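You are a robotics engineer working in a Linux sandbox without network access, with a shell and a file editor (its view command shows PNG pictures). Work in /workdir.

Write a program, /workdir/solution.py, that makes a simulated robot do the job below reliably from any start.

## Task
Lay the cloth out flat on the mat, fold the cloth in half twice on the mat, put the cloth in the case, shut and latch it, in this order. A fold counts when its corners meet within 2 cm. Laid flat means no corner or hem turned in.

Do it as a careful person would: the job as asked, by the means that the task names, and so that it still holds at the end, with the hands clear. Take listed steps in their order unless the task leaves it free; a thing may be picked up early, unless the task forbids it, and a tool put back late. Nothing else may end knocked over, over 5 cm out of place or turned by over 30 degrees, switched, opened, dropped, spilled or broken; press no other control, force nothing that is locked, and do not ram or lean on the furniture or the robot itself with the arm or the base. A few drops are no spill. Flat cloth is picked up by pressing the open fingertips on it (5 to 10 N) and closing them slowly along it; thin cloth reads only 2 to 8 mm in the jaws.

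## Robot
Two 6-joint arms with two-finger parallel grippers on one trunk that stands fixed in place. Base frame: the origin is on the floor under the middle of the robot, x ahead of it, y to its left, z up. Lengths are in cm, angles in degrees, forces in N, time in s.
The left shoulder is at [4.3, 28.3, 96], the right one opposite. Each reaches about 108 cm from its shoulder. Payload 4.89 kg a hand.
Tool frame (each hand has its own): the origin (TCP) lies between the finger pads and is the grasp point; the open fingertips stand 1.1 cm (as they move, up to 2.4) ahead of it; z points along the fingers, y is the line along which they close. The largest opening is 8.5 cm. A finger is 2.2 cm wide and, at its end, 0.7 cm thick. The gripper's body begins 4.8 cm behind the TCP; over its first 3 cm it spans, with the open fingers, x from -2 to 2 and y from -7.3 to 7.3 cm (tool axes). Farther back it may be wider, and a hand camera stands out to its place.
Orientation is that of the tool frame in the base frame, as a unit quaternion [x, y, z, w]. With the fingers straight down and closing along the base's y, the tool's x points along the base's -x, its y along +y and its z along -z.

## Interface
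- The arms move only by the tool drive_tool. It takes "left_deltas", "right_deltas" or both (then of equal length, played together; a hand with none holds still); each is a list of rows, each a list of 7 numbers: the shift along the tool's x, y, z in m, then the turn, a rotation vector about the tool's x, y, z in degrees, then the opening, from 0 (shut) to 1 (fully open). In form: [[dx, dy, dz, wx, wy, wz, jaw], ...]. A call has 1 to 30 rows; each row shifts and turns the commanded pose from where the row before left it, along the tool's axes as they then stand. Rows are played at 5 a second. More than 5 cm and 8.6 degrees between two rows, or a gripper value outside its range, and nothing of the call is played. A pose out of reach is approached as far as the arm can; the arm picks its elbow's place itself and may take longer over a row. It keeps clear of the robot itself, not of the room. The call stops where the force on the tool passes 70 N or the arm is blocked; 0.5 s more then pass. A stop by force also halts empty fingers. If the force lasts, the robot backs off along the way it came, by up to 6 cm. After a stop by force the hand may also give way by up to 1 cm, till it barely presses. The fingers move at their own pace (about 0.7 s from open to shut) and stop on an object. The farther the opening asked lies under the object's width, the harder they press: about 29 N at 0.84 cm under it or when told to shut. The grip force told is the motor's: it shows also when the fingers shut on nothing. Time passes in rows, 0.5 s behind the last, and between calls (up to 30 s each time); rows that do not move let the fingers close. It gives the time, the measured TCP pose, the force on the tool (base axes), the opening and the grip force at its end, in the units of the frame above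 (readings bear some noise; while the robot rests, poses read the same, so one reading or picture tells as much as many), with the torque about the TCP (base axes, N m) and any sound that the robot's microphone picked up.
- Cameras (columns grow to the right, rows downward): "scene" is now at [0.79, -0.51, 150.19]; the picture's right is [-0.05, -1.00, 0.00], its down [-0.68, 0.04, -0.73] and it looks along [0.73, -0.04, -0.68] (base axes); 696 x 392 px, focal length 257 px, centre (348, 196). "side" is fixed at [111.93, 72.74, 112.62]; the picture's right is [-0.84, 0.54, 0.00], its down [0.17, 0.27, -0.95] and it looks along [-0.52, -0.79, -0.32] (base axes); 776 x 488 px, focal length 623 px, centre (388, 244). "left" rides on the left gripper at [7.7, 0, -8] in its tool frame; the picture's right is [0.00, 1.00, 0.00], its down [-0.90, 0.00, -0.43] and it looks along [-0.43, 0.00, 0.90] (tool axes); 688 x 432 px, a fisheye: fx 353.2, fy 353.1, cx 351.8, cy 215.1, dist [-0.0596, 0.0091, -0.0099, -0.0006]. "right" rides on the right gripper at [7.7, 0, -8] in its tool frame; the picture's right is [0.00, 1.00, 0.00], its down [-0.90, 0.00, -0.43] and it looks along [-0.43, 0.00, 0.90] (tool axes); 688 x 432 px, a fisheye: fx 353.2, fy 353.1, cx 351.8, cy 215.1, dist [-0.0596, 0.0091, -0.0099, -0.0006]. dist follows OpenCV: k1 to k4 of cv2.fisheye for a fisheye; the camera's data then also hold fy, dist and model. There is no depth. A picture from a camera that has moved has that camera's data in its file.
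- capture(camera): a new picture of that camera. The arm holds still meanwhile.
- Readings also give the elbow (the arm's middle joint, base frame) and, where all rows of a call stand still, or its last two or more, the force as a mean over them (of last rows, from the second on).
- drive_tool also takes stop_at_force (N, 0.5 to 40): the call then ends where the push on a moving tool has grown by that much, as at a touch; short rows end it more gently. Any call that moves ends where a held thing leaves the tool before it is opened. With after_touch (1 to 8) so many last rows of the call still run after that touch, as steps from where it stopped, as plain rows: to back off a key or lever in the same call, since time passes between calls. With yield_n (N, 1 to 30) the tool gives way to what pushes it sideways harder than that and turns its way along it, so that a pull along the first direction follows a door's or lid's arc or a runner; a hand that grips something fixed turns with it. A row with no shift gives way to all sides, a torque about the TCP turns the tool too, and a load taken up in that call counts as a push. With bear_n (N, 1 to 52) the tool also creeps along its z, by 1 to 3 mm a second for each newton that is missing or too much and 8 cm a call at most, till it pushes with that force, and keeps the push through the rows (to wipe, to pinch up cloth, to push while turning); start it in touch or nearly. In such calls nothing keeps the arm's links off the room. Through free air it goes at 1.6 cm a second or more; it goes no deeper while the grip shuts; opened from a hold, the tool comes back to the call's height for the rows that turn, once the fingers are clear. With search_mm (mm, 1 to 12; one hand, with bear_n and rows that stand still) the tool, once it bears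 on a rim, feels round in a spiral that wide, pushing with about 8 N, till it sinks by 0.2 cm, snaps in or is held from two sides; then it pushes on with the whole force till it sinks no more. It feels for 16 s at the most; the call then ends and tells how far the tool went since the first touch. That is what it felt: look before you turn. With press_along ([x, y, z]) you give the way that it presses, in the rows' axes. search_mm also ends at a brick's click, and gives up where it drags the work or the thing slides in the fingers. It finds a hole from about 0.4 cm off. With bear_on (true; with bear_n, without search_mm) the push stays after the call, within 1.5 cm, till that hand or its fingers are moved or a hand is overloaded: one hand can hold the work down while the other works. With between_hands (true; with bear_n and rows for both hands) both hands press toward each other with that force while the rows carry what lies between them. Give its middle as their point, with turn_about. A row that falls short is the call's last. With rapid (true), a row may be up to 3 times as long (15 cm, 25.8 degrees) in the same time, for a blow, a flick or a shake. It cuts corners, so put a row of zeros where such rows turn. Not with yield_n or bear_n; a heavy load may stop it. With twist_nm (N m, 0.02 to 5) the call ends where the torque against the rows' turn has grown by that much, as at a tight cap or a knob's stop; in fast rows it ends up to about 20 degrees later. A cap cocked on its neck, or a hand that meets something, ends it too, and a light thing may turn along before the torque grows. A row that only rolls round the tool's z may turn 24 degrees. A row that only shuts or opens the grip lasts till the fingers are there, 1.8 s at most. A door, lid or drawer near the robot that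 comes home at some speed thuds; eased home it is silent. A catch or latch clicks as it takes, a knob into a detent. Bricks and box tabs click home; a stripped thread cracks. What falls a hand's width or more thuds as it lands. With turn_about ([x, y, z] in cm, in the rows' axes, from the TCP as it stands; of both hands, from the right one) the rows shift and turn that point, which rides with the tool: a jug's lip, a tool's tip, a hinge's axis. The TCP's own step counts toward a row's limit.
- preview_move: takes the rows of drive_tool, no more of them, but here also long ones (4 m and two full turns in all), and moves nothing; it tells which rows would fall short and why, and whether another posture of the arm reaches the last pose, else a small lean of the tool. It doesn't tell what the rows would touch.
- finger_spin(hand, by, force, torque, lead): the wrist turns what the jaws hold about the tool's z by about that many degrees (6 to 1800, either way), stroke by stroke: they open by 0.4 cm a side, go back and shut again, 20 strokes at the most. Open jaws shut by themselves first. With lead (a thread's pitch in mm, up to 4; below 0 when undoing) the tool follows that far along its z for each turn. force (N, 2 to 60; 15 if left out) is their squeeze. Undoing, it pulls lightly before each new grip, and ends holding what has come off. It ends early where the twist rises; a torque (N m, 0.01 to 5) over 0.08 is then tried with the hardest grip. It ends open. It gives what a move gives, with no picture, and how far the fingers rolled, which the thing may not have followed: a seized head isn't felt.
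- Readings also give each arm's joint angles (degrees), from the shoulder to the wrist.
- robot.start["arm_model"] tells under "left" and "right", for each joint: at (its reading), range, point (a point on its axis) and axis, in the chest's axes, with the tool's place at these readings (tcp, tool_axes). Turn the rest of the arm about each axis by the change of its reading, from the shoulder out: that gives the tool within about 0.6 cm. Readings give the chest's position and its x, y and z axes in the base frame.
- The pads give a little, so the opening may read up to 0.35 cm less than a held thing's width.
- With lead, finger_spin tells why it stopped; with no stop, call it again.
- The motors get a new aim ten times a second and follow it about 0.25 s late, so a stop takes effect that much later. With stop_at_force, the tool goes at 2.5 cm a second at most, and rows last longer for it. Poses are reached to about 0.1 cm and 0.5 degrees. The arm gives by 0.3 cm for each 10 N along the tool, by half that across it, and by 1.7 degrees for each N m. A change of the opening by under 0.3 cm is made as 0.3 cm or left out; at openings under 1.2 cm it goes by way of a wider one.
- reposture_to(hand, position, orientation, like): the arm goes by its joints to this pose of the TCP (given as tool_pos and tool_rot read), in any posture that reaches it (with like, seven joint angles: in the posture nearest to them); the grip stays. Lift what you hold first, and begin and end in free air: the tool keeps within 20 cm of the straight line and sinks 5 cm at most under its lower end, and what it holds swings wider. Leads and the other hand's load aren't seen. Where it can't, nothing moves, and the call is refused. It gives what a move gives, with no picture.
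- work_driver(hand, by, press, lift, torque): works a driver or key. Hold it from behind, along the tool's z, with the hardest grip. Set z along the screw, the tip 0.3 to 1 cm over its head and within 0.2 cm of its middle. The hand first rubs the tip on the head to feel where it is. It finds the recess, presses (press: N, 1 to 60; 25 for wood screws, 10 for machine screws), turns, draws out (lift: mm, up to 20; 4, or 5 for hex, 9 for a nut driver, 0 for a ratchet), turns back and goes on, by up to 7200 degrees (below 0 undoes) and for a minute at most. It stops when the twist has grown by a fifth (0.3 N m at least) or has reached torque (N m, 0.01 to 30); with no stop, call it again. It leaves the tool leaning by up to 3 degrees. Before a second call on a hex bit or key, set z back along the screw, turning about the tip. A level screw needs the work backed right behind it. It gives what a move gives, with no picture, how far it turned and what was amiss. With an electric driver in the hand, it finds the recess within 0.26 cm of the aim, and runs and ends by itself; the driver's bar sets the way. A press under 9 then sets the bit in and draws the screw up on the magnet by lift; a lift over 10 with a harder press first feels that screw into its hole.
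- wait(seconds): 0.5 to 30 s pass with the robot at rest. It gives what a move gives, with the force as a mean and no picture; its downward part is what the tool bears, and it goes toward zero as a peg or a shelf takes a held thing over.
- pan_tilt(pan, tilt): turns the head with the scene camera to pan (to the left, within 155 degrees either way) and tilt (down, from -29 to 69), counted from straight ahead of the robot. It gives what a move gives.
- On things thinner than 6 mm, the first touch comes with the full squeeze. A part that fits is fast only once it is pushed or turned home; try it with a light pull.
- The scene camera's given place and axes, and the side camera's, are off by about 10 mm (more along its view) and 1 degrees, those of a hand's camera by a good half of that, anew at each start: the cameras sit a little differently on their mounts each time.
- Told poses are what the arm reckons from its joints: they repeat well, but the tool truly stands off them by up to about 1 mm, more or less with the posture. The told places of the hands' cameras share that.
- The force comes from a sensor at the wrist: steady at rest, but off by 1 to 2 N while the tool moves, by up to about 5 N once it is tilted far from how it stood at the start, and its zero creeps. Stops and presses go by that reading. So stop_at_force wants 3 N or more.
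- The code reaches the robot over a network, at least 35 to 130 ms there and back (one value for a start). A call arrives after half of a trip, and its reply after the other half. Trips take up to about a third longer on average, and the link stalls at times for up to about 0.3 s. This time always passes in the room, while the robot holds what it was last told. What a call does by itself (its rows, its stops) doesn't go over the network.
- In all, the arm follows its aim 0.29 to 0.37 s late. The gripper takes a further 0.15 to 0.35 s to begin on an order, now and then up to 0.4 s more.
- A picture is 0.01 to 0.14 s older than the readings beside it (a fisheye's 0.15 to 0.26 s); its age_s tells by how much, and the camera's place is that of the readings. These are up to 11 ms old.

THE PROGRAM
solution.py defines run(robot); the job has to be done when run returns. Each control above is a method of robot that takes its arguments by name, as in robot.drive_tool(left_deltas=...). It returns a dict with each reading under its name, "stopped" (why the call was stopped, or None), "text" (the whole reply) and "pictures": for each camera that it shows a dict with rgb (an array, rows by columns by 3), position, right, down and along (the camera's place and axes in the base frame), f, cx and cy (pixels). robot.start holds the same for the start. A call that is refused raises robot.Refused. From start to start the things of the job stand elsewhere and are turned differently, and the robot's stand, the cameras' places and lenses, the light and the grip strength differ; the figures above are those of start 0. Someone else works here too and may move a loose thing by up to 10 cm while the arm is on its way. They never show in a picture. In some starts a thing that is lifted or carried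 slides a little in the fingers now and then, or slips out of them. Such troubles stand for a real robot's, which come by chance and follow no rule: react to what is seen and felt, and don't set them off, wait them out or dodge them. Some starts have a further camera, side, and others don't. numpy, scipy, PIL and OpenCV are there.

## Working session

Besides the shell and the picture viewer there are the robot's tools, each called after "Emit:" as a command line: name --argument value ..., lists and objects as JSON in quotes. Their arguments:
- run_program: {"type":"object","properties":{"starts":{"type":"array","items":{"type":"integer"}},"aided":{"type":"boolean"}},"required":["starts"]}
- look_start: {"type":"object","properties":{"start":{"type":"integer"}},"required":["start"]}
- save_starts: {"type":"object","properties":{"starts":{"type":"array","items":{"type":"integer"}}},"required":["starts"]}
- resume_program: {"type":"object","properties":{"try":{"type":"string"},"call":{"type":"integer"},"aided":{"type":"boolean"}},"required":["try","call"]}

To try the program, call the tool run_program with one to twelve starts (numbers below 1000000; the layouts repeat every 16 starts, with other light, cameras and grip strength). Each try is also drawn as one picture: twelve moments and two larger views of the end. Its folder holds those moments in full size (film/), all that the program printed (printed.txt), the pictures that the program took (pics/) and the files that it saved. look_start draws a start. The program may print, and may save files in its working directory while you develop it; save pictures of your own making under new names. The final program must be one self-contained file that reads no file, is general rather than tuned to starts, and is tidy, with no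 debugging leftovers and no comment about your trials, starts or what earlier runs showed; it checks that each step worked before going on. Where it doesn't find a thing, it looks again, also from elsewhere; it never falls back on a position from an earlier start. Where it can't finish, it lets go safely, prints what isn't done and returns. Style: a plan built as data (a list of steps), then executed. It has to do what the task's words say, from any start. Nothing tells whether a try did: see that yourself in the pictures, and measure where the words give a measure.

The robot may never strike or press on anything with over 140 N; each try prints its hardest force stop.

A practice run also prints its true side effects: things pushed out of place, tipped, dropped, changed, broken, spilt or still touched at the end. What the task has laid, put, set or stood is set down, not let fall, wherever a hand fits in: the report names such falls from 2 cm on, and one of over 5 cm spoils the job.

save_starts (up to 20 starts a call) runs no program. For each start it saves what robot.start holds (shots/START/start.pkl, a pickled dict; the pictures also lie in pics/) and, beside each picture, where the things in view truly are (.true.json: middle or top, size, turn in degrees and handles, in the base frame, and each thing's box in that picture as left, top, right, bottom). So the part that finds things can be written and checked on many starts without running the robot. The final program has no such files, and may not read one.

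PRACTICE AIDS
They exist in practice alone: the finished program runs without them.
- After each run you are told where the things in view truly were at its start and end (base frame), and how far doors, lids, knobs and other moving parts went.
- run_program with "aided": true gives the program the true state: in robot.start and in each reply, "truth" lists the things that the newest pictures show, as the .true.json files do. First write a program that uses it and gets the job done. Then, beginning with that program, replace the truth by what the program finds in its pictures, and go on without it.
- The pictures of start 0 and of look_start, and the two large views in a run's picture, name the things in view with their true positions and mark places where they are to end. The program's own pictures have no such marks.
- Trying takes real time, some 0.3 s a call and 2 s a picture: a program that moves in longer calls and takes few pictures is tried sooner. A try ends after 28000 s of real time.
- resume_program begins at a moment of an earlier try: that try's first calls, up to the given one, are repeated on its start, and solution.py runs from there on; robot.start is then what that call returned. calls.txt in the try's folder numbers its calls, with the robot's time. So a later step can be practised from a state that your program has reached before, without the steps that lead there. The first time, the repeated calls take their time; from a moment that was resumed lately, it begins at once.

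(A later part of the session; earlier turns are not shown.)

Emit:
run_program --starts '[200,201,202,203,204,205,206,207,208,209,210,215]'

```text
start 200: the program ran to its end; ended at 692 s after 331 calls; force stops 0; side effects: none; picture: runs/108_start200/film.png
truly, at the start (base frame, cm): cloth middle [77.4, 27.5, 76.2], its own corners [[83.9, 32.8, 74.1], [81.8, 24.0, 74.1], [68.4, 17.9, 75.0], [79.1, 25.1, 77.7]], 27% lying open; mat top [81.0, -5.0, 74.2], turned -90.0 degrees; case top [80.8, -37.5, 74.4], turned 84.0 degrees; case lid middle [67.7, -36.2, 88.7], turned to 112.0 degrees (shut 0.0, open 112.0); case middle [81.2, -37.5, 76.9], turned 84.0 degrees; case latch middle [92.1, -38.6, 78.4], turned to 75.0 degrees (shut 0.0, open 75.0)
truly, at the end (base frame, cm): cloth middle [81.1, -37.7, 74.7], its own corners [[87.5, -44.7, 74.5], [86.6, -44.6, 74.7], [87.2, -44.8, 74.8], [86.2, -44.8, 74.9]], 27% lying open; mat top [81.0, -5.0, 74.2], turned -90.0 degrees; case top [80.9, -37.5, 74.4], turned 84.0 degrees
truly, parts that move: case lid turns from 0 (shut) to 112 (open) degrees: 112 at the start, -0 to 112 on the way, -0 at the end; case latch turns from 0 (shut) to 75 (open) degrees: 75 at the start, 0.1 to 75 on the way, 0.1 at the end
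74 s, done: find the mat.
79 s, done: find the table's edge.
136 s, done: make room on the mat.
360 s, done: lay the cloth out flat.
420 s, done: fold the cloth once.
483 s, done: fold the cloth again.
574 s, done: put the cloth in the case.
619 s, done: put the case back.
652 s, done: shut the lid.
687 s, done: latch the lid.
692 s, done: bring the hands clear.

start 201: the program ran to its end; ended at 3030 s after 1348 calls; force stops 0; side effects: none; picture: runs/108_start201/film.png
truly, at the start (base frame, cm): cloth middle [74.1, 30.3, 75.8], its own corners [[79.9, 36.4, 74.1], [78.1, 28.0, 74.1], [64.4, 23.9, 74.1], [77.8, 30.4, 77.0]], 24% lying open; mat top [81.0, 0.0, 74.2], turned -90.0 degrees; case top [87.2, -32.0, 74.4], turned 165.0 degrees; case lid middle [83.7, -44.7, 88.7], turned to 112.0 degrees (shut 0.0, open 112.0)
truly, at the end (base frame, cm): cloth middle [79.1, 0.3, 74.4], its own corners [[93.5, -12.7, 74.4], [91.0, 13.8, 75.8], [67.5, 13.3, 74.3], [65.8, -13.6, 74.3]], 95% lying open; mat top [81.0, 0.0, 74.2], turned -90.0 degrees; case top [75.7, -44.8, 74.4], turned -179.0 degrees; case lid middle [75.9, -58.0, 88.7], turned to 112.0 degrees (shut 0.0, open 112.0); case latch middle [75.5, -33.5, 78.4], turned to 75.0 degrees (shut 0.0, open 75.0); case middle [75.7, -44.4, 76.9], turned -179.0 degrees
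truly, parts that move: case lid turns from 0 (shut) to 112 (open) degrees: 112 at the start, 112 to 112 on the way, 112 at the end; case latch turns from 0 (shut) to 75 (open) degrees: 75 at the start, 75 to 75 on the way, 75 at the end
71 s, done: find the mat.
76 s, done: find the table's edge.
133 s, done: make room on the mat.
308 s, setback in 'lay the cloth out flat': the cloth slipped out of the fingers.
630 s, done: lay the cloth out flat.
689 s, done: fold the cloth once.
741 s, setback in 'fold the cloth again': the corners do not meet on the mat.
1409 s, done: lay the cloth out flat.
1468 s, done: fold the cloth once.
1530 s, done: fold the cloth again.
1623 s, setback in 'put the cloth in the case': the cloth does not lie in the case.
1949 s, done: lay the cloth out flat.
2007 s, done: fold the cloth once.
2069 s, done: fold the cloth again.
2161 s, setback in 'put the cloth in the case': the cloth has come unfolded in the case.
2437 s, done: lay the cloth out flat.
2496 s, done: fold the cloth once.
2558 s, done: fold the cloth again.
2649 s, setback in 'put the cloth in the case': the cloth has come unfolded in the case.
3023 s, setback in 'lay the cloth out flat': the cloth would not lie flat.
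Not done: lay the cloth out flat; fold the cloth once; fold the cloth again; put the cloth in the case; put the case back; shut the lid; latch the lid; bring the hands clear.

start 202: the program ran to its end; ended at 2075 s after 946 calls; force stops 0; side effects: none; picture: runs/108_start202/film.png
truly, at the start (base frame, cm): cloth middle [83.7, 31.1, 75.6], its own corners [[92.5, 33.9, 74.1], [86.7, 26.6, 74.1], [75.5, 31.5, 74.1], [88.8, 34.6, 78.2]], 25% lying open; mat top [86.0, -5.0, 74.2], turned -90.0 degrees; case top [84.8, -29.1, 74.5], turned -41.0 degrees; case latch middle [77.4, -37.7, 78.4], turned to 75.0 degrees (shut 0.0, open 75.0); case lid middle [93.4, -19.3, 88.9], turned to 112.0 degrees (shut 0.0, open 112.0); case middle [84.5, -29.5, 77.0], turned -41.0 degrees
truly, at the end (base frame, cm): cloth middle [85.8, -28.7, 74.9], its own corners [[76.4, -28.0, 74.8], [77.3, -28.1, 74.6], [76.9, -28.2, 74.7], [76.4, -28.7, 74.8]], 27% lying open; mat top [86.0, -5.0, 74.2], turned -90.0 degrees; case top [85.0, -29.1, 74.5], turned -41.0 degrees; case latch middle [78.6, -36.6, 79.4], turned to -0.0 degrees (shut 0.0, open 75.0)
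truly, parts that move: case latch turns from 0 (shut) to 75 (open) degrees: 75 at the start, -0 to 75 on the way, -0 at the end; case lid turns from 0 (shut) to 112 (open) degrees: 112 at the start, -0 to 112 on the way, -0 at the end
76 s, done: find the mat.
81 s, done: find the table's edge.
147 s, done: make room on the mat.
799 s, done: lay the cloth out flat.
835 s, setback in 'fold the cloth once': the fingers did not take the cloth by its very middle.
910 s, done: lay the cloth out flat.
945 s, setback in 'fold the cloth once': the fingers did not take the cloth by its very middle.
1020 s, done: lay the cloth out flat.
1080 s, done: fold the cloth once.
1145 s, done: fold the cloth again.
1237 s, setback in 'put the cloth in the case': the cloth has come unfolded in the case.
1720 s, done: lay the cloth out flat.
1780 s, done: fold the cloth once.
1845 s, done: fold the cloth again.
1941 s, done: put the cloth in the case.
1998 s, done: put the case back.
2036 s, done: shut the lid.
2072 s, done: latch the lid.
2075 s, done: bring the hands clear.

start 203: the program ran to its end; ended at 750 s after 358 calls; force stops 0; side effects: none; picture: runs/108_start203/film.png
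truly, at the start (base frame, cm): cloth middle [75.0, 27.9, 76.1], its own corners [[82.7, 29.2, 74.1], [76.8, 21.7, 74.1], [63.8, 25.1, 74.1], [79.9, 31.3, 76.6]], 25% lying open; mat top [81.0, -10.0, 74.2], turned -90.0 degrees; case top [81.8, -32.0, 74.5], turned -122.0 degrees; case latch middle [72.2, -26.1, 78.6], turned to 75.0 degrees (shut 0.0, open 75.0); case lid middle [93.0, -39.1, 88.7], turned to 112.0 degrees (shut 0.0, open 112.0); case middle [81.4, -31.8, 77.0], turned -122.0 degrees
truly, at the end (base frame, cm): cloth middle [82.4, -32.6, 75.0], its own corners [[81.3, -23.7, 74.7], [82.4, -26.3, 74.9], [82.1, -23.2, 74.7], [82.5, -23.2, 75.1]], 27% lying open; mat top [81.0, -10.0, 74.2], turned -90.0 degrees; case top [81.9, -32.0, 74.5], turned -123.0 degrees; case latch middle [73.7, -26.8, 79.6], turned to -0.0 degrees (shut 0.0, open 75.0)
truly, parts that move: case latch turns from 0 (shut) to 75 (open) degrees: 75 at the start, -0 to 75 on the way, -0 at the end; case lid turns from 0 (shut) to 112 (open) degrees: 112 at the start, -0 to 112 on the way, -0 at the end
72 s, done: find the mat.
77 s, done: find the table's edge.
133 s, done: make room on the mat.
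422 s, done: lay the cloth out flat.
480 s, done: fold the cloth once.
541 s, done: fold the cloth again.
635 s, done: put the cloth in the case.
683 s, done: put the case back.
715 s, done: shut the lid.
746 s, done: latch the lid.
750 s, done: bring the hands clear.

start 204: the program ran to its end; ended at 1241 s after 600 calls; force stops 0; side effects: none; picture: runs/108_start204/film.png
truly, at the start (base frame, cm): cloth middle [78.6, 44.6, 75.5], its own corners [[86.8, 51.6, 74.1], [85.9, 42.9, 74.1], [70.4, 36.5, 74.1], [73.7, 42.1, 76.8]], 34% lying open; mat top [81.0, 10.0, 74.2], turned -90.0 degrees; case top [74.2, -32.3, 74.4], turned 1.0 degrees; case lid middle [74.1, -19.1, 88.7], turned to 112.0 degrees (shut 0.0, open 112.0); case middle [74.2, -32.7, 76.9], turned 1.0 degrees; case latch middle [74.3, -43.6, 78.4], turned to 75.0 degrees (shut 0.0, open 75.0)
truly, at the end (base frame, cm): cloth middle [74.2, -31.9, 74.7], its own corners [[67.6, -38.4, 75.2], [68.2, -37.9, 74.5], [68.6, -39.2, 74.8], [68.1, -38.7, 75.1]], 28% lying open; mat top [81.0, 10.0, 74.2], turned -90.0 degrees; case top [74.5, -32.1, 74.4], turned 2.0 degrees; case latch middle [74.8, -41.9, 79.4], turned to 0.1 degrees (shut 0.0, open 75.0); case lid middle [74.5, -32.2, 80.0], turned to -0.0 degrees (shut 0.0, open 112.0)
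truly, parts that move: case lid turns from 0 (shut) to 112 (open) degrees: 112 at the start, -0 to 112 on the way, -0 at the end; case latch turns from 0 (shut) to 75 (open) degrees: 75 at the start, 0.1 to 75 on the way, 0.1 at the end
75 s, done: find the mat.
80 s, done: find the table's edge.
149 s, done: make room on the mat.
808 s, done: lay the cloth out flat.
867 s, done: fold the cloth once.
930 s, done: fold the cloth again.
1026 s, done: put the cloth in the case.
1172 s, done: put the case back.
1204 s, done: shut the lid.
1237 s, done: latch the lid.
1241 s, done: bring the hands clear.

start 205: the program ran to its end; ended at 2928 s after 1307 calls; force stops 1, the hardest at 77 N; side effects: none; picture: runs/108_start205/film.png
truly, at the start (base frame, cm): cloth middle [74.0, 31.8, 75.4], its own corners [[84.4, 34.7, 74.1], [79.0, 27.6, 74.1], [64.0, 29.5, 74.1], [64.3, 37.8, 74.1]], 32% lying open; mat top [81.0, 0.0, 74.2], turned -90.0 degrees; case top [83.9, -28.5, 74.5], turned 61.0 degrees; case lid middle [72.2, -22.3, 88.8], turned to 112.0 degrees (shut 0.0, open 112.0); case middle [84.3, -28.7, 77.0], turned 61.0 degrees; case latch middle [93.8, -34.0, 78.5], turned to 75.0 degrees (shut 0.0, open 75.0)
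truly, at the end (base frame, cm): cloth middle [83.8, -28.2, 74.8], its own corners [[87.0, -36.9, 74.9], [86.8, -36.9, 74.9], [86.0, -37.1, 75.5], [86.5, -36.9, 74.8]], 28% lying open; mat top [81.0, 0.0, 74.2], turned -90.0 degrees; case top [84.0, -28.3, 74.5], turned 62.0 degrees
truly, parts that move: case lid turns from 0 (shut) to 112 (open) degrees: 112 at the start, -0 to 112 on the way, -0 at the end; case latch turns from 0 (shut) to 75 (open) degrees: 75 at the start, 0.1 to 75 on the way, 0.1 at the end
74 s, done: find the mat.
79 s, done: find the table's edge.
162 s, done: make room on the mat.
953 s, done: lay the cloth out flat.
1012 s, done: fold the cloth once.
1045 s, setback in 'fold the cloth again': the fingers did not get hold of both layers.
1136 s, setback in 'lay the cloth out flat': a hand did not get through (stopped in row 11 (left hand): the force on the tool passed its limit at 77 N (the readings are from after the stop); the commanded pose is now the measured one).
1412 s, done: lay the cloth out flat.
1468 s, done: fold the cloth once.
1532 s, done: fold the cloth again.
1621 s, setback in 'put the cloth in the case': the cloth has come unfolded in the case.
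1965 s, done: lay the cloth out flat.
2021 s, done: fold the cloth once.
2085 s, done: fold the cloth again.
2173 s, setback in 'put the cloth in the case': the cloth has come unfolded in the case.
2574 s, done: lay the cloth out flat.
2630 s, done: fold the cloth once.
2694 s, done: fold the cloth again.
2782 s, done: put the cloth in the case.
2857 s, done: put the case back.
2890 s, done: shut the lid.
2923 s, done: latch the lid.
2928 s, done: bring the hands clear.

start 206: the program ran to its end; ended at 673 s after 323 calls; force stops 0; side effects: none; picture: runs/108_start206/film.png
truly, at the start (base frame, cm): cloth middle [72.5, 32.8, 75.9], its own corners [[80.3, 36.0, 74.1], [75.8, 27.7, 74.1], [62.0, 31.1, 74.1], [76.9, 37.2, 74.2]], 25% lying open; mat top [81.0, 0.0, 74.2], turned -90.0 degrees; case top [82.7, -41.7, 74.4], turned -64.0 degrees; case latch middle [72.5, -46.6, 78.4], turned to 75.0 degrees (shut 0.0, open 75.0)
truly, at the end (base frame, cm): cloth middle [82.1, -41.9, 74.7], its own corners [[74.2, -37.5, 74.5], [74.1, -37.5, 74.6], [74.1, -37.2, 74.7], [74.7, -36.9, 74.7]], 27% lying open; mat top [81.0, 0.0, 74.2], turned -90.0 degrees; case top [82.2, -42.1, 74.4], turned -70.0 degrees; case latch middle [73.1, -45.5, 79.4], turned to 0.1 degrees (shut 0.0, open 75.0)
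truly, parts that move: case latch turns from 0 (shut) to 75 (open) degrees: 75 at the start, 0.1 to 75 on the way, 0.1 at the end; case lid turns from 0 (shut) to 112 (open) degrees: 112 at the start, -0 to 112 on the way, -0 at the end
73 s, done: find the mat.
77 s, done: find the table's edge.
139 s, done: make room on the mat.
334 s, done: lay the cloth out flat.
391 s, done: fold the cloth once.
454 s, done: fold the cloth again.
543 s, done: put the cloth in the case.
597 s, done: put the case back.
632 s, done: shut the lid.
669 s, done: latch the lid.
673 s, done: bring the hands clear.

start 207: the program ran to its end; ended at 1460 s after 646 calls; force stops 0; side effects: none; picture: runs/108_start207/film.png
truly, at the start (base frame, cm): cloth middle [77.6, 24.7, 75.8], its own corners [[86.8, 28.7, 75.1], [82.0, 20.3, 74.1], [68.1, 23.5, 74.1], [77.4, 31.8, 77.8]], 26% lying open; mat top [81.0, -10.0, 74.2], turned -90.0 degrees; case top [80.7, -30.2, 74.6], turned 136.0 degrees; case lid middle [71.5, -39.8, 88.7], turned to 112.0 degrees (shut 0.0, open 112.0); case middle [81.0, -29.9, 77.1], turned 136.0 degrees
truly, at the end (base frame, cm): cloth middle [81.0, -30.9, 74.9], its own corners [[90.1, -31.2, 74.8], [90.2, -31.3, 74.7], [90.1, -31.3, 74.6], [89.6, -32.3, 75.4]], 27% lying open; mat top [81.0, -10.0, 74.2], turned -90.0 degrees; case top [80.9, -30.1, 74.6], turned 136.0 degrees
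truly, parts that move: case lid turns from 0 (shut) to 112 (open) degrees: 112 at the start, -0 to 112 on the way, -0 at the end; case latch turns from 0 (shut) to 75 (open) degrees: 75 at the start, 0.1 to 75 on the way, 0.1 at the end
74 s, done: find the mat.
80 s, done: find the table's edge.
145 s, done: make room on the mat.
288 s, setback in 'lay the cloth out flat': a hand did not get through (stopped in row 3 (left hand): the held thing left the tool; the commanded pose is now the measured one).
528 s, setback in 'lay the cloth out flat': no corner of the cloth came free.
1121 s, done: lay the cloth out flat.
1178 s, done: fold the cloth once.
1242 s, done: fold the cloth again.
1333 s, done: put the cloth in the case.
1387 s, done: put the case back.
1420 s, done: shut the lid.
1455 s, done: latch the lid.
1460 s, done: bring the hands clear.

start 208: the program ran to its end; ended at 1188 s after 538 calls; force stops 2, the hardest at 70 N; side effects: none; picture: runs/108_start208/film.png
truly, at the start (base frame, cm): cloth middle [77.1, 34.0, 75.6], its own corners [[87.3, 34.7, 74.1], [80.0, 28.3, 74.1], [67.6, 35.0, 74.1], [73.2, 43.3, 74.1]], 30% lying open; mat top [81.0, 0.0, 74.2], turned -90.0 degrees; case top [83.3, -41.7, 74.4], turned 172.0 degrees; case latch middle [84.8, -30.5, 78.4], turned to 75.0 degrees (shut 0.0, open 75.0); case lid middle [81.6, -54.8, 88.7], turned to 112.0 degrees (shut 0.0, open 112.0); case middle [83.4, -41.3, 76.9], turned 172.0 degrees
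truly, at the end (base frame, cm): cloth middle [79.1, 3.5, 75.6], its own corners [[79.4, 0.1, 74.4], [75.7, 12.9, 74.3], [71.8, 12.5, 76.7], [77.6, -3.4, 74.4]], 35% lying open; mat top [81.0, 0.0, 74.2], turned -90.0 degrees; case top [75.4, -44.9, 74.4], turned 180.0 degrees; case lid middle [75.3, -58.1, 88.7], turned to 112.0 degrees (shut 0.0, open 112.0); case latch middle [75.4, -33.6, 78.4], turned to 75.0 degrees (shut 0.0, open 75.0); case middle [75.4, -44.5, 76.9], turned 180.0 degrees
truly, parts that move: case latch turns from 0 (shut) to 75 (open) degrees: 75 at the start, 75 to 75 on the way, 75 at the end; case lid turns from 0 (shut) to 112 (open) degrees: 112 at the start, 112 to 112 on the way, 112 at the end
74 s, done: find the mat.
79 s, done: find the table's edge.
133 s, done: make room on the mat.
368 s, done: lay the cloth out flat.
427 s, done: fold the cloth once.
491 s, done: fold the cloth again.
586 s, setback in 'put the cloth in the case': the cloth has come unfolded in the case.
752 s, setback in 'lay the cloth out flat': the cloth slipped out of the fingers.
791 s, setback in 'lay the cloth out flat': the cloth slipped out of the fingers.
851 s, setback in 'lay the cloth out flat': a hand did not get through (stopped in row 16 (left hand): the force on the tool passed its limit at 70 N (the readings are from after the stop); the commanded pose is now the measured one).
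890 s, setback in 'lay the cloth out flat': the cloth slipped out of the fingers.
962 s, setback in 'lay the cloth out flat': the cloth slipped out of the fingers.
1004 s, setback in 'lay the cloth out flat': the cloth slipped out of the fingers.
1062 s, setback in 'lay the cloth out flat': a hand did not get through (stopped in row 8 (left hand): the force on the tool passed its limit at 70 N (the readings are from after the stop); the commanded pose is now the measured one).
1145 s, setback in 'lay the cloth out flat': the cloth slipped out of the fingers.
1184 s, setback in 'lay the cloth out flat': the cloth slipped out of the fingers.
Not done: lay the cloth out flat; fold the cloth once; fold the cloth again; put the cloth in the case; put the case back; shut the lid; latch the lid; bring the hands clear.

start 209: the program ran to its end; ended at 998 s after 471 calls; force stops 0; side effects: none; picture: runs/108_start209/film.png
truly, at the start (base frame, cm): cloth middle [73.9, 31.2, 75.7], its own corners [[82.5, 33.7, 74.1], [77.1, 25.7, 74.1], [64.4, 30.8, 74.1], [77.0, 33.0, 77.4]], 25% lying open; mat top [81.0, 0.0, 74.2], turned -90.0 degrees; case top [75.8, -33.0, 74.4], turned 7.0 degrees; case lid middle [74.2, -19.9, 88.7], turned to 112.0 degrees (shut 0.0, open 112.0); case middle [75.9, -33.4, 76.9], turned 7.0 degrees
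truly, at the end (base frame, cm): cloth middle [76.4, -32.3, 74.7], its own corners [[70.1, -38.6, 74.9], [69.9, -38.6, 74.5], [70.1, -39.1, 74.5], [70.7, -39.2, 75.0]], 26% lying open; mat top [81.0, 0.0, 74.2], turned -90.0 degrees; case top [76.1, -33.0, 74.4], turned 8.0 degrees; case latch middle [77.4, -42.7, 79.4], turned to 0.1 degrees (shut 0.0, open 75.0); case lid middle [76.1, -33.0, 80.0], turned to -0.0 degrees (shut 0.0, open 112.0)
truly, parts that move: case lid turns from 0 (shut) to 112 (open) degrees: 112 at the start, -0 to 112 on the way, -0 at the end; case latch turns from 0 (shut) to 75 (open) degrees: 75 at the start, 0.1 to 75 on the way, 0.1 at the end
73 s, done: find the mat.
78 s, done: find the table's edge.
150 s, done: make room on the mat.
520 s, done: lay the cloth out flat.
559 s, setback in 'fold the cloth once': the fingers did not take the cloth by its very middle.
652 s, done: lay the cloth out flat.
712 s, done: fold the cloth once.
775 s, done: fold the cloth again.
866 s, done: put the cloth in the case.
928 s, done: put the case back.
960 s, done: shut the lid.
994 s, done: latch the lid.
998 s, done: bring the hands clear.

start 210: the program ran to its end; ended at 1122 s after 506 calls; force stops 0; side effects: none; picture: runs/108_start210/film.png
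truly, at the start (base frame, cm): cloth middle [73.5, 21.9, 75.6], its own corners [[80.3, 26.1, 74.1], [75.7, 18.3, 74.1], [64.1, 17.6, 74.1], [77.9, 20.1, 75.5]], 25% lying open; mat top [81.0, -10.0, 74.2], turned -90.0 degrees; case top [84.8, -30.7, 74.6], turned 68.0 degrees; case lid middle [72.5, -26.1, 88.9], turned to 112.0 degrees (shut 0.0, open 112.0); case middle [85.2, -30.9, 77.1], turned 68.0 degrees; case latch middle [95.3, -34.9, 78.5], turned to 75.0 degrees (shut 0.0, open 75.0)
truly, at the end (base frame, cm): cloth middle [84.6, -30.8, 74.9], its own corners [[88.5, -39.0, 74.8], [88.2, -39.0, 74.5], [86.8, -39.4, 74.6], [87.9, -39.2, 74.8]], 28% lying open; mat top [81.0, -10.0, 74.2], turned -90.0 degrees; case top [85.2, -30.7, 74.6], turned 69.0 degrees
truly, parts that move: case lid turns from 0 (shut) to 112 (open) degrees: 112 at the start, -0 to 112 on the way, -0 at the end; case latch turns from 0 (shut) to 75 (open) degrees: 75 at the start, -0 to 75 on the way, -0 at the end
76 s, done: find the mat.
82 s, done: find the table's edge.
165 s, done: make room on the mat.
755 s, done: lay the cloth out flat.
814 s, done: fold the cloth once.
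877 s, done: fold the cloth again.
973 s, done: put the cloth in the case.
1049 s, done: put the case back.
1082 s, done: shut the lid.
1117 s, done: latch the lid.
1122 s, done: bring the hands clear.

start 215: the program ran to its end; ended at 2795 s after 1260 calls; force stops 0; side effects: none; picture: runs/108_start215/film.png
truly, at the start (base frame, cm): cloth middle [82.1, 11.6, 75.6], its own corners [[91.9, 13.5, 74.1], [85.8, 6.4, 74.1], [71.3, 10.8, 74.1], [83.2, 19.0, 76.7]], 27% lying open; mat top [81.0, -20.0, 74.2], turned -90.0 degrees; case top [74.4, -42.7, 74.5], turned -4.0 degrees; case lid middle [75.3, -29.7, 89.0], turned to 112.0 degrees (shut 0.0, open 112.0); case middle [74.4, -43.2, 77.0], turned -4.0 degrees; case latch middle [73.7, -54.0, 78.4], turned to 75.0 degrees (shut 0.0, open 75.0)
truly, at the end (base frame, cm): cloth middle [73.9, -42.5, 74.8], its own corners [[66.5, -47.6, 75.7], [67.4, -48.4, 74.5], [67.5, -48.7, 74.6], [66.7, -48.5, 75.4]], 28% lying open; mat top [81.0, -20.0, 74.2], turned -90.0 degrees; case top [74.5, -43.0, 74.5], turned -3.0 degrees; case lid middle [74.5, -43.2, 80.1], turned to -0.0 degrees (shut 0.0, open 112.0); case latch middle [74.1, -52.8, 79.4], turned to -0.0 degrees (shut 0.0, open 75.0); case middle [74.5, -43.5, 77.0], turned -3.0 degrees
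truly, parts that move: case lid turns from 0 (shut) to 112 (open) degrees: 112 at the start, -0 to 112 on the way, -0 at the end; case latch turns from 0 (shut) to 75 (open) degrees: 75 at the start, -0 to 75 on the way, -0 at the end
76 s, done: find the mat.
82 s, done: find the table's edge.
153 s, done: make room on the mat.
418 s, done: lay the cloth out flat.
477 s, done: fold the cloth once.
541 s, done: fold the cloth again.
636 s, setback in 'put the cloth in the case': the cloth has come unfolded in the case.
1242 s, done: lay the cloth out flat.
1280 s, setback in 'fold the cloth once': the fingers did not take the cloth by its very middle.
1387 s, done: lay the cloth out flat.
1414 s, setback in 'fold the cloth once': the fingers did not take the cloth by its very middle.
1521 s, done: lay the cloth out flat.
1578 s, done: fold the cloth once.
1631 s, setback in 'fold the cloth again': the corners do not meet on the mat.
2410 s, done: lay the cloth out flat.
2470 s, done: fold the cloth once.
2543 s, done: fold the cloth again.
2633 s, done: put the cloth in the case.
2726 s, done: put the case back.
2758 s, done: shut the lid.
2792 s, done: latch the lid.
2795 s, done: bring the hands clear.
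```

```bash
cd /workdir; ls; ls runs | grep '^108'; ls runs/108_start201 | head; wc -l dev/*.py solution.py
```

```text
dev
dev_bak1
dev_bak10
dev_bak11
dev_bak12
dev_bak2
dev_bak3
dev_bak4
dev_bak5
dev_bak6
dev_bak7
dev_bak8
dev_bak9
final_v1.py
pics
runs
shots
solution.py
start0
108_start200
108_start201
108_start202
108_start203
108_start204
108_start205
108_start206
108_start207
108_start208
108_start209
108_start210
108_start215
calls.txt
film
film.png
pics
printed.txt
solution.py
    46 dev/base.py
    12 dev/build.py
    86 dev/dbg.py
     7 dev/e30.py
     5 dev/e31.py
    33 dev/e32.py
    47 dev/e33.py
    19 dev/e34.py
    11 dev/e35.py
    27 dev/e36.py
    30 dev/e37.py
    27 dev/e38.py
    42 dev/e39.py
    10 dev/e40.py
     3 dev/e41.py
    23 dev/e42.py
     5 dev/e43.py
    52 dev/e44.py
     6 dev/e45.py
    14 dev/e46.py
     9 dev/e47.py
     4 dev/e48.py
    28 dev/e49.py
    32 dev/e50.py
    27 dev/e51.py
    21 dev/e52.py
     4 dev/e53.py
     4 dev/e54.py
    33 dev/e55.py
    21 dev/e56.py
    32 dev/e57.py
    37 dev/e58.py
     4 dev/e59.py
     6 dev/e60.py
     7 dev/e61.py
     9 dev/e62.py
  2006 dev/lib.py
    18 dev/lint.py
    10 dev/mont.py
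    20 dev/off.py
   187 dev/p1_geometry.py
   102 dev/p2_motion.py
   363 dev/p3_vision.py
   141 dev/p4_survey.py
   184 dev/p5_shape.py
   276 dev/p6_grips.py
   173 dev/p7_spread.py
   250 dev/p8_fold.py
   249 dev/p9_case.py
    15 dev/rows.py
   128 dev/x_common.py
  1862 solution.py
  6767 total
```

```bash
cd /workdir; for s in 201 202 203 205 208 215; do echo "=== $s"; cat runs/108_start$s/printed.txt | cut -c1-200; done
```

```text
=== 201
71 s, done: find the mat.
76 s, done: find the table's edge.
133 s, done: make room on the mat.
308 s, setback in 'lay the cloth out flat': the cloth slipped out of the fingers.
630 s, done: lay the cloth out flat.
689 s, done: fold the cloth once.
741 s, setback in 'fold the cloth again': the corners do not meet on the mat.
1409 s, done: lay the cloth out flat.
1468 s, done: fold the cloth once.
1530 s, done: fold the cloth again.
1623 s, setback in 'put the cloth in the case': the cloth does not lie in the case.
1949 s, done: lay the cloth out flat.
2007 s, done: fold the cloth once.
2069 s, done: fold the cloth again.
2161 s, setback in 'put the cloth in the case': the cloth has come unfolded in the case.
2437 s, done: lay the cloth out flat.
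2496 s, done: fold the cloth once.
2558 s, done: fold the cloth again.
2649 s, setback in 'put the cloth in the case': the cloth has come unfolded in the case.
3023 s, setback in 'lay the cloth out flat': the cloth would not lie flat.
Not done: lay the cloth out flat; fold the cloth once; fold the cloth again; put the cloth in the case; put the case back; shut the lid; latch the lid; bring the hands clear.
=== 202
76 s, done: find the mat.
81 s, done: find the table's edge.
147 s, done: make room on the mat.
799 s, done: lay the cloth out flat.
835 s, setback in 'fold the cloth once': the fingers did not take the cloth by its very middle.
910 s, done: lay the cloth out flat.
945 s, setback in 'fold the cloth once': the fingers did not take the cloth by its very middle.
1020 s, done: lay the cloth out flat.
1080 s, done: fold the cloth once.
1145 s, done: fold the cloth again.
1237 s, setback in 'put the cloth in the case': the cloth has come unfolded in the case.
1720 s, done: lay the cloth out flat.
1780 s, done: fold the cloth once.
1845 s, done: fold the cloth again.
1941 s, done: put the cloth in the case.
1998 s, done: put the case back.
2036 s, done: shut the lid.
2072 s, done: latch the lid.
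2075 s, done: bring the hands clear.
=== 203
72 s, done: find the mat.
77 s, done: find the table's edge.
133 s, done: make room on the mat.
422 s, done: lay the cloth out flat.
480 s, done: fold the cloth once.
541 s, done: fold the cloth again.
635 s, done: put the cloth in the case.
683 s, done: put the case back.
715 s, done: shut the lid.
746 s, done: latch the lid.
750 s, done: bring the hands clear.
=== 205
74 s, done: find the mat.
79 s, done: find the table's edge.
162 s, done: make room on the mat.
953 s, done: lay the cloth out flat.
1012 s, done: fold the cloth once.
1045 s, setback in 'fold the cloth again': the fingers did not get hold of both layers.
1136 s, setback in 'lay the cloth out flat': a hand did not get through (stopped in row 11 (left hand): the force on the tool passed its limit at 77 N (the readings are from after the stop); the comma
1412 s, done: lay the cloth out flat.
1468 s, done: fold the cloth once.
1532 s, done: fold the cloth again.
1621 s, setback in 'put the cloth in the case': the cloth has come unfolded in the case.
1965 s, done: lay the cloth out flat.
2021 s, done: fold the cloth once.
2085 s, done: fold the cloth again.
2173 s, setback in 'put the cloth in the case': the cloth has come unfolded in the case.
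2574 s, done: lay the cloth out flat.
2630 s, done: fold the cloth once.
2694 s, done: fold the cloth again.
2782 s, done: put the cloth in the case.
2857 s, done: put the case back.
2890 s, done: shut the lid.
2923 s, done: latch the lid.
2928 s, done: bring the hands clear.
=== 208
74 s, done: find the mat.
79 s, done: find the table's edge.
133 s, done: make room on the mat.
368 s, done: lay the cloth out flat.
427 s, done: fold the cloth once.
491 s, done: fold the cloth again.
586 s, setback in 'put the cloth in the case': the cloth has come unfolded in the case.
752 s, setback in 'lay the cloth out flat': the cloth slipped out of the fingers.
791 s, setback in 'lay the cloth out flat': the cloth slipped out of the fingers.
851 s, setback in 'lay the cloth out flat': a hand did not get through (stopped in row 16 (left hand): the force on the tool passed its limit at 70 N (the readings are from after the stop); the comman
890 s, setback in 'lay the cloth out flat': the cloth slipped out of the fingers.
962 s, setback in 'lay the cloth out flat': the cloth slipped out of the fingers.
1004 s, setback in 'lay the cloth out flat': the cloth slipped out of the fingers.
1062 s, setback in 'lay the cloth out flat': a hand did not get through (stopped in row 8 (left hand): the force on the tool passed its limit at 70 N (the readings are from after the stop); the comman
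1145 s, setback in 'lay the cloth out flat': the cloth slipped out of the fingers.
1184 s, setback in 'lay the cloth out flat': the cloth slipped out of the fingers.
Not done: lay the cloth out flat; fold the cloth once; fold the cloth again; put the cloth in the case; put the case back; shut the lid; latch the lid; bring the hands clear.
=== 215
76 s, done: find the mat.
82 s, done: find the table's edge.
153 s, done: make room on the mat.
418 s, done: lay the cloth out flat.
477 s, done: fold the cloth once.
541 s, done: fold the cloth again.
636 s, setback in 'put the cloth in the case': the cloth has come unfolded in the case.
1242 s, done: lay the cloth out flat.
1280 s, setback in 'fold the cloth once': the fingers did not take the cloth by its very middle.
1387 s, done: lay the cloth out flat.
1414 s, setback in 'fold the cloth once': the fingers did not take the cloth by its very middle.
1521 s, done: lay the cloth out flat.
1578 s, done: fold the cloth once.
1631 s, setback in 'fold the cloth again': the corners do not meet on the mat.
2410 s, done: lay the cloth out flat.
2470 s, done: fold the cloth once.
2543 s, done: fold the cloth again.
2633 s, done: put the cloth in the case.
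2726 s, done: put the case back.
2758 s, done: shut the lid.
2792 s, done: latch the lid.
2795 s, done: bring the hands clear.
```

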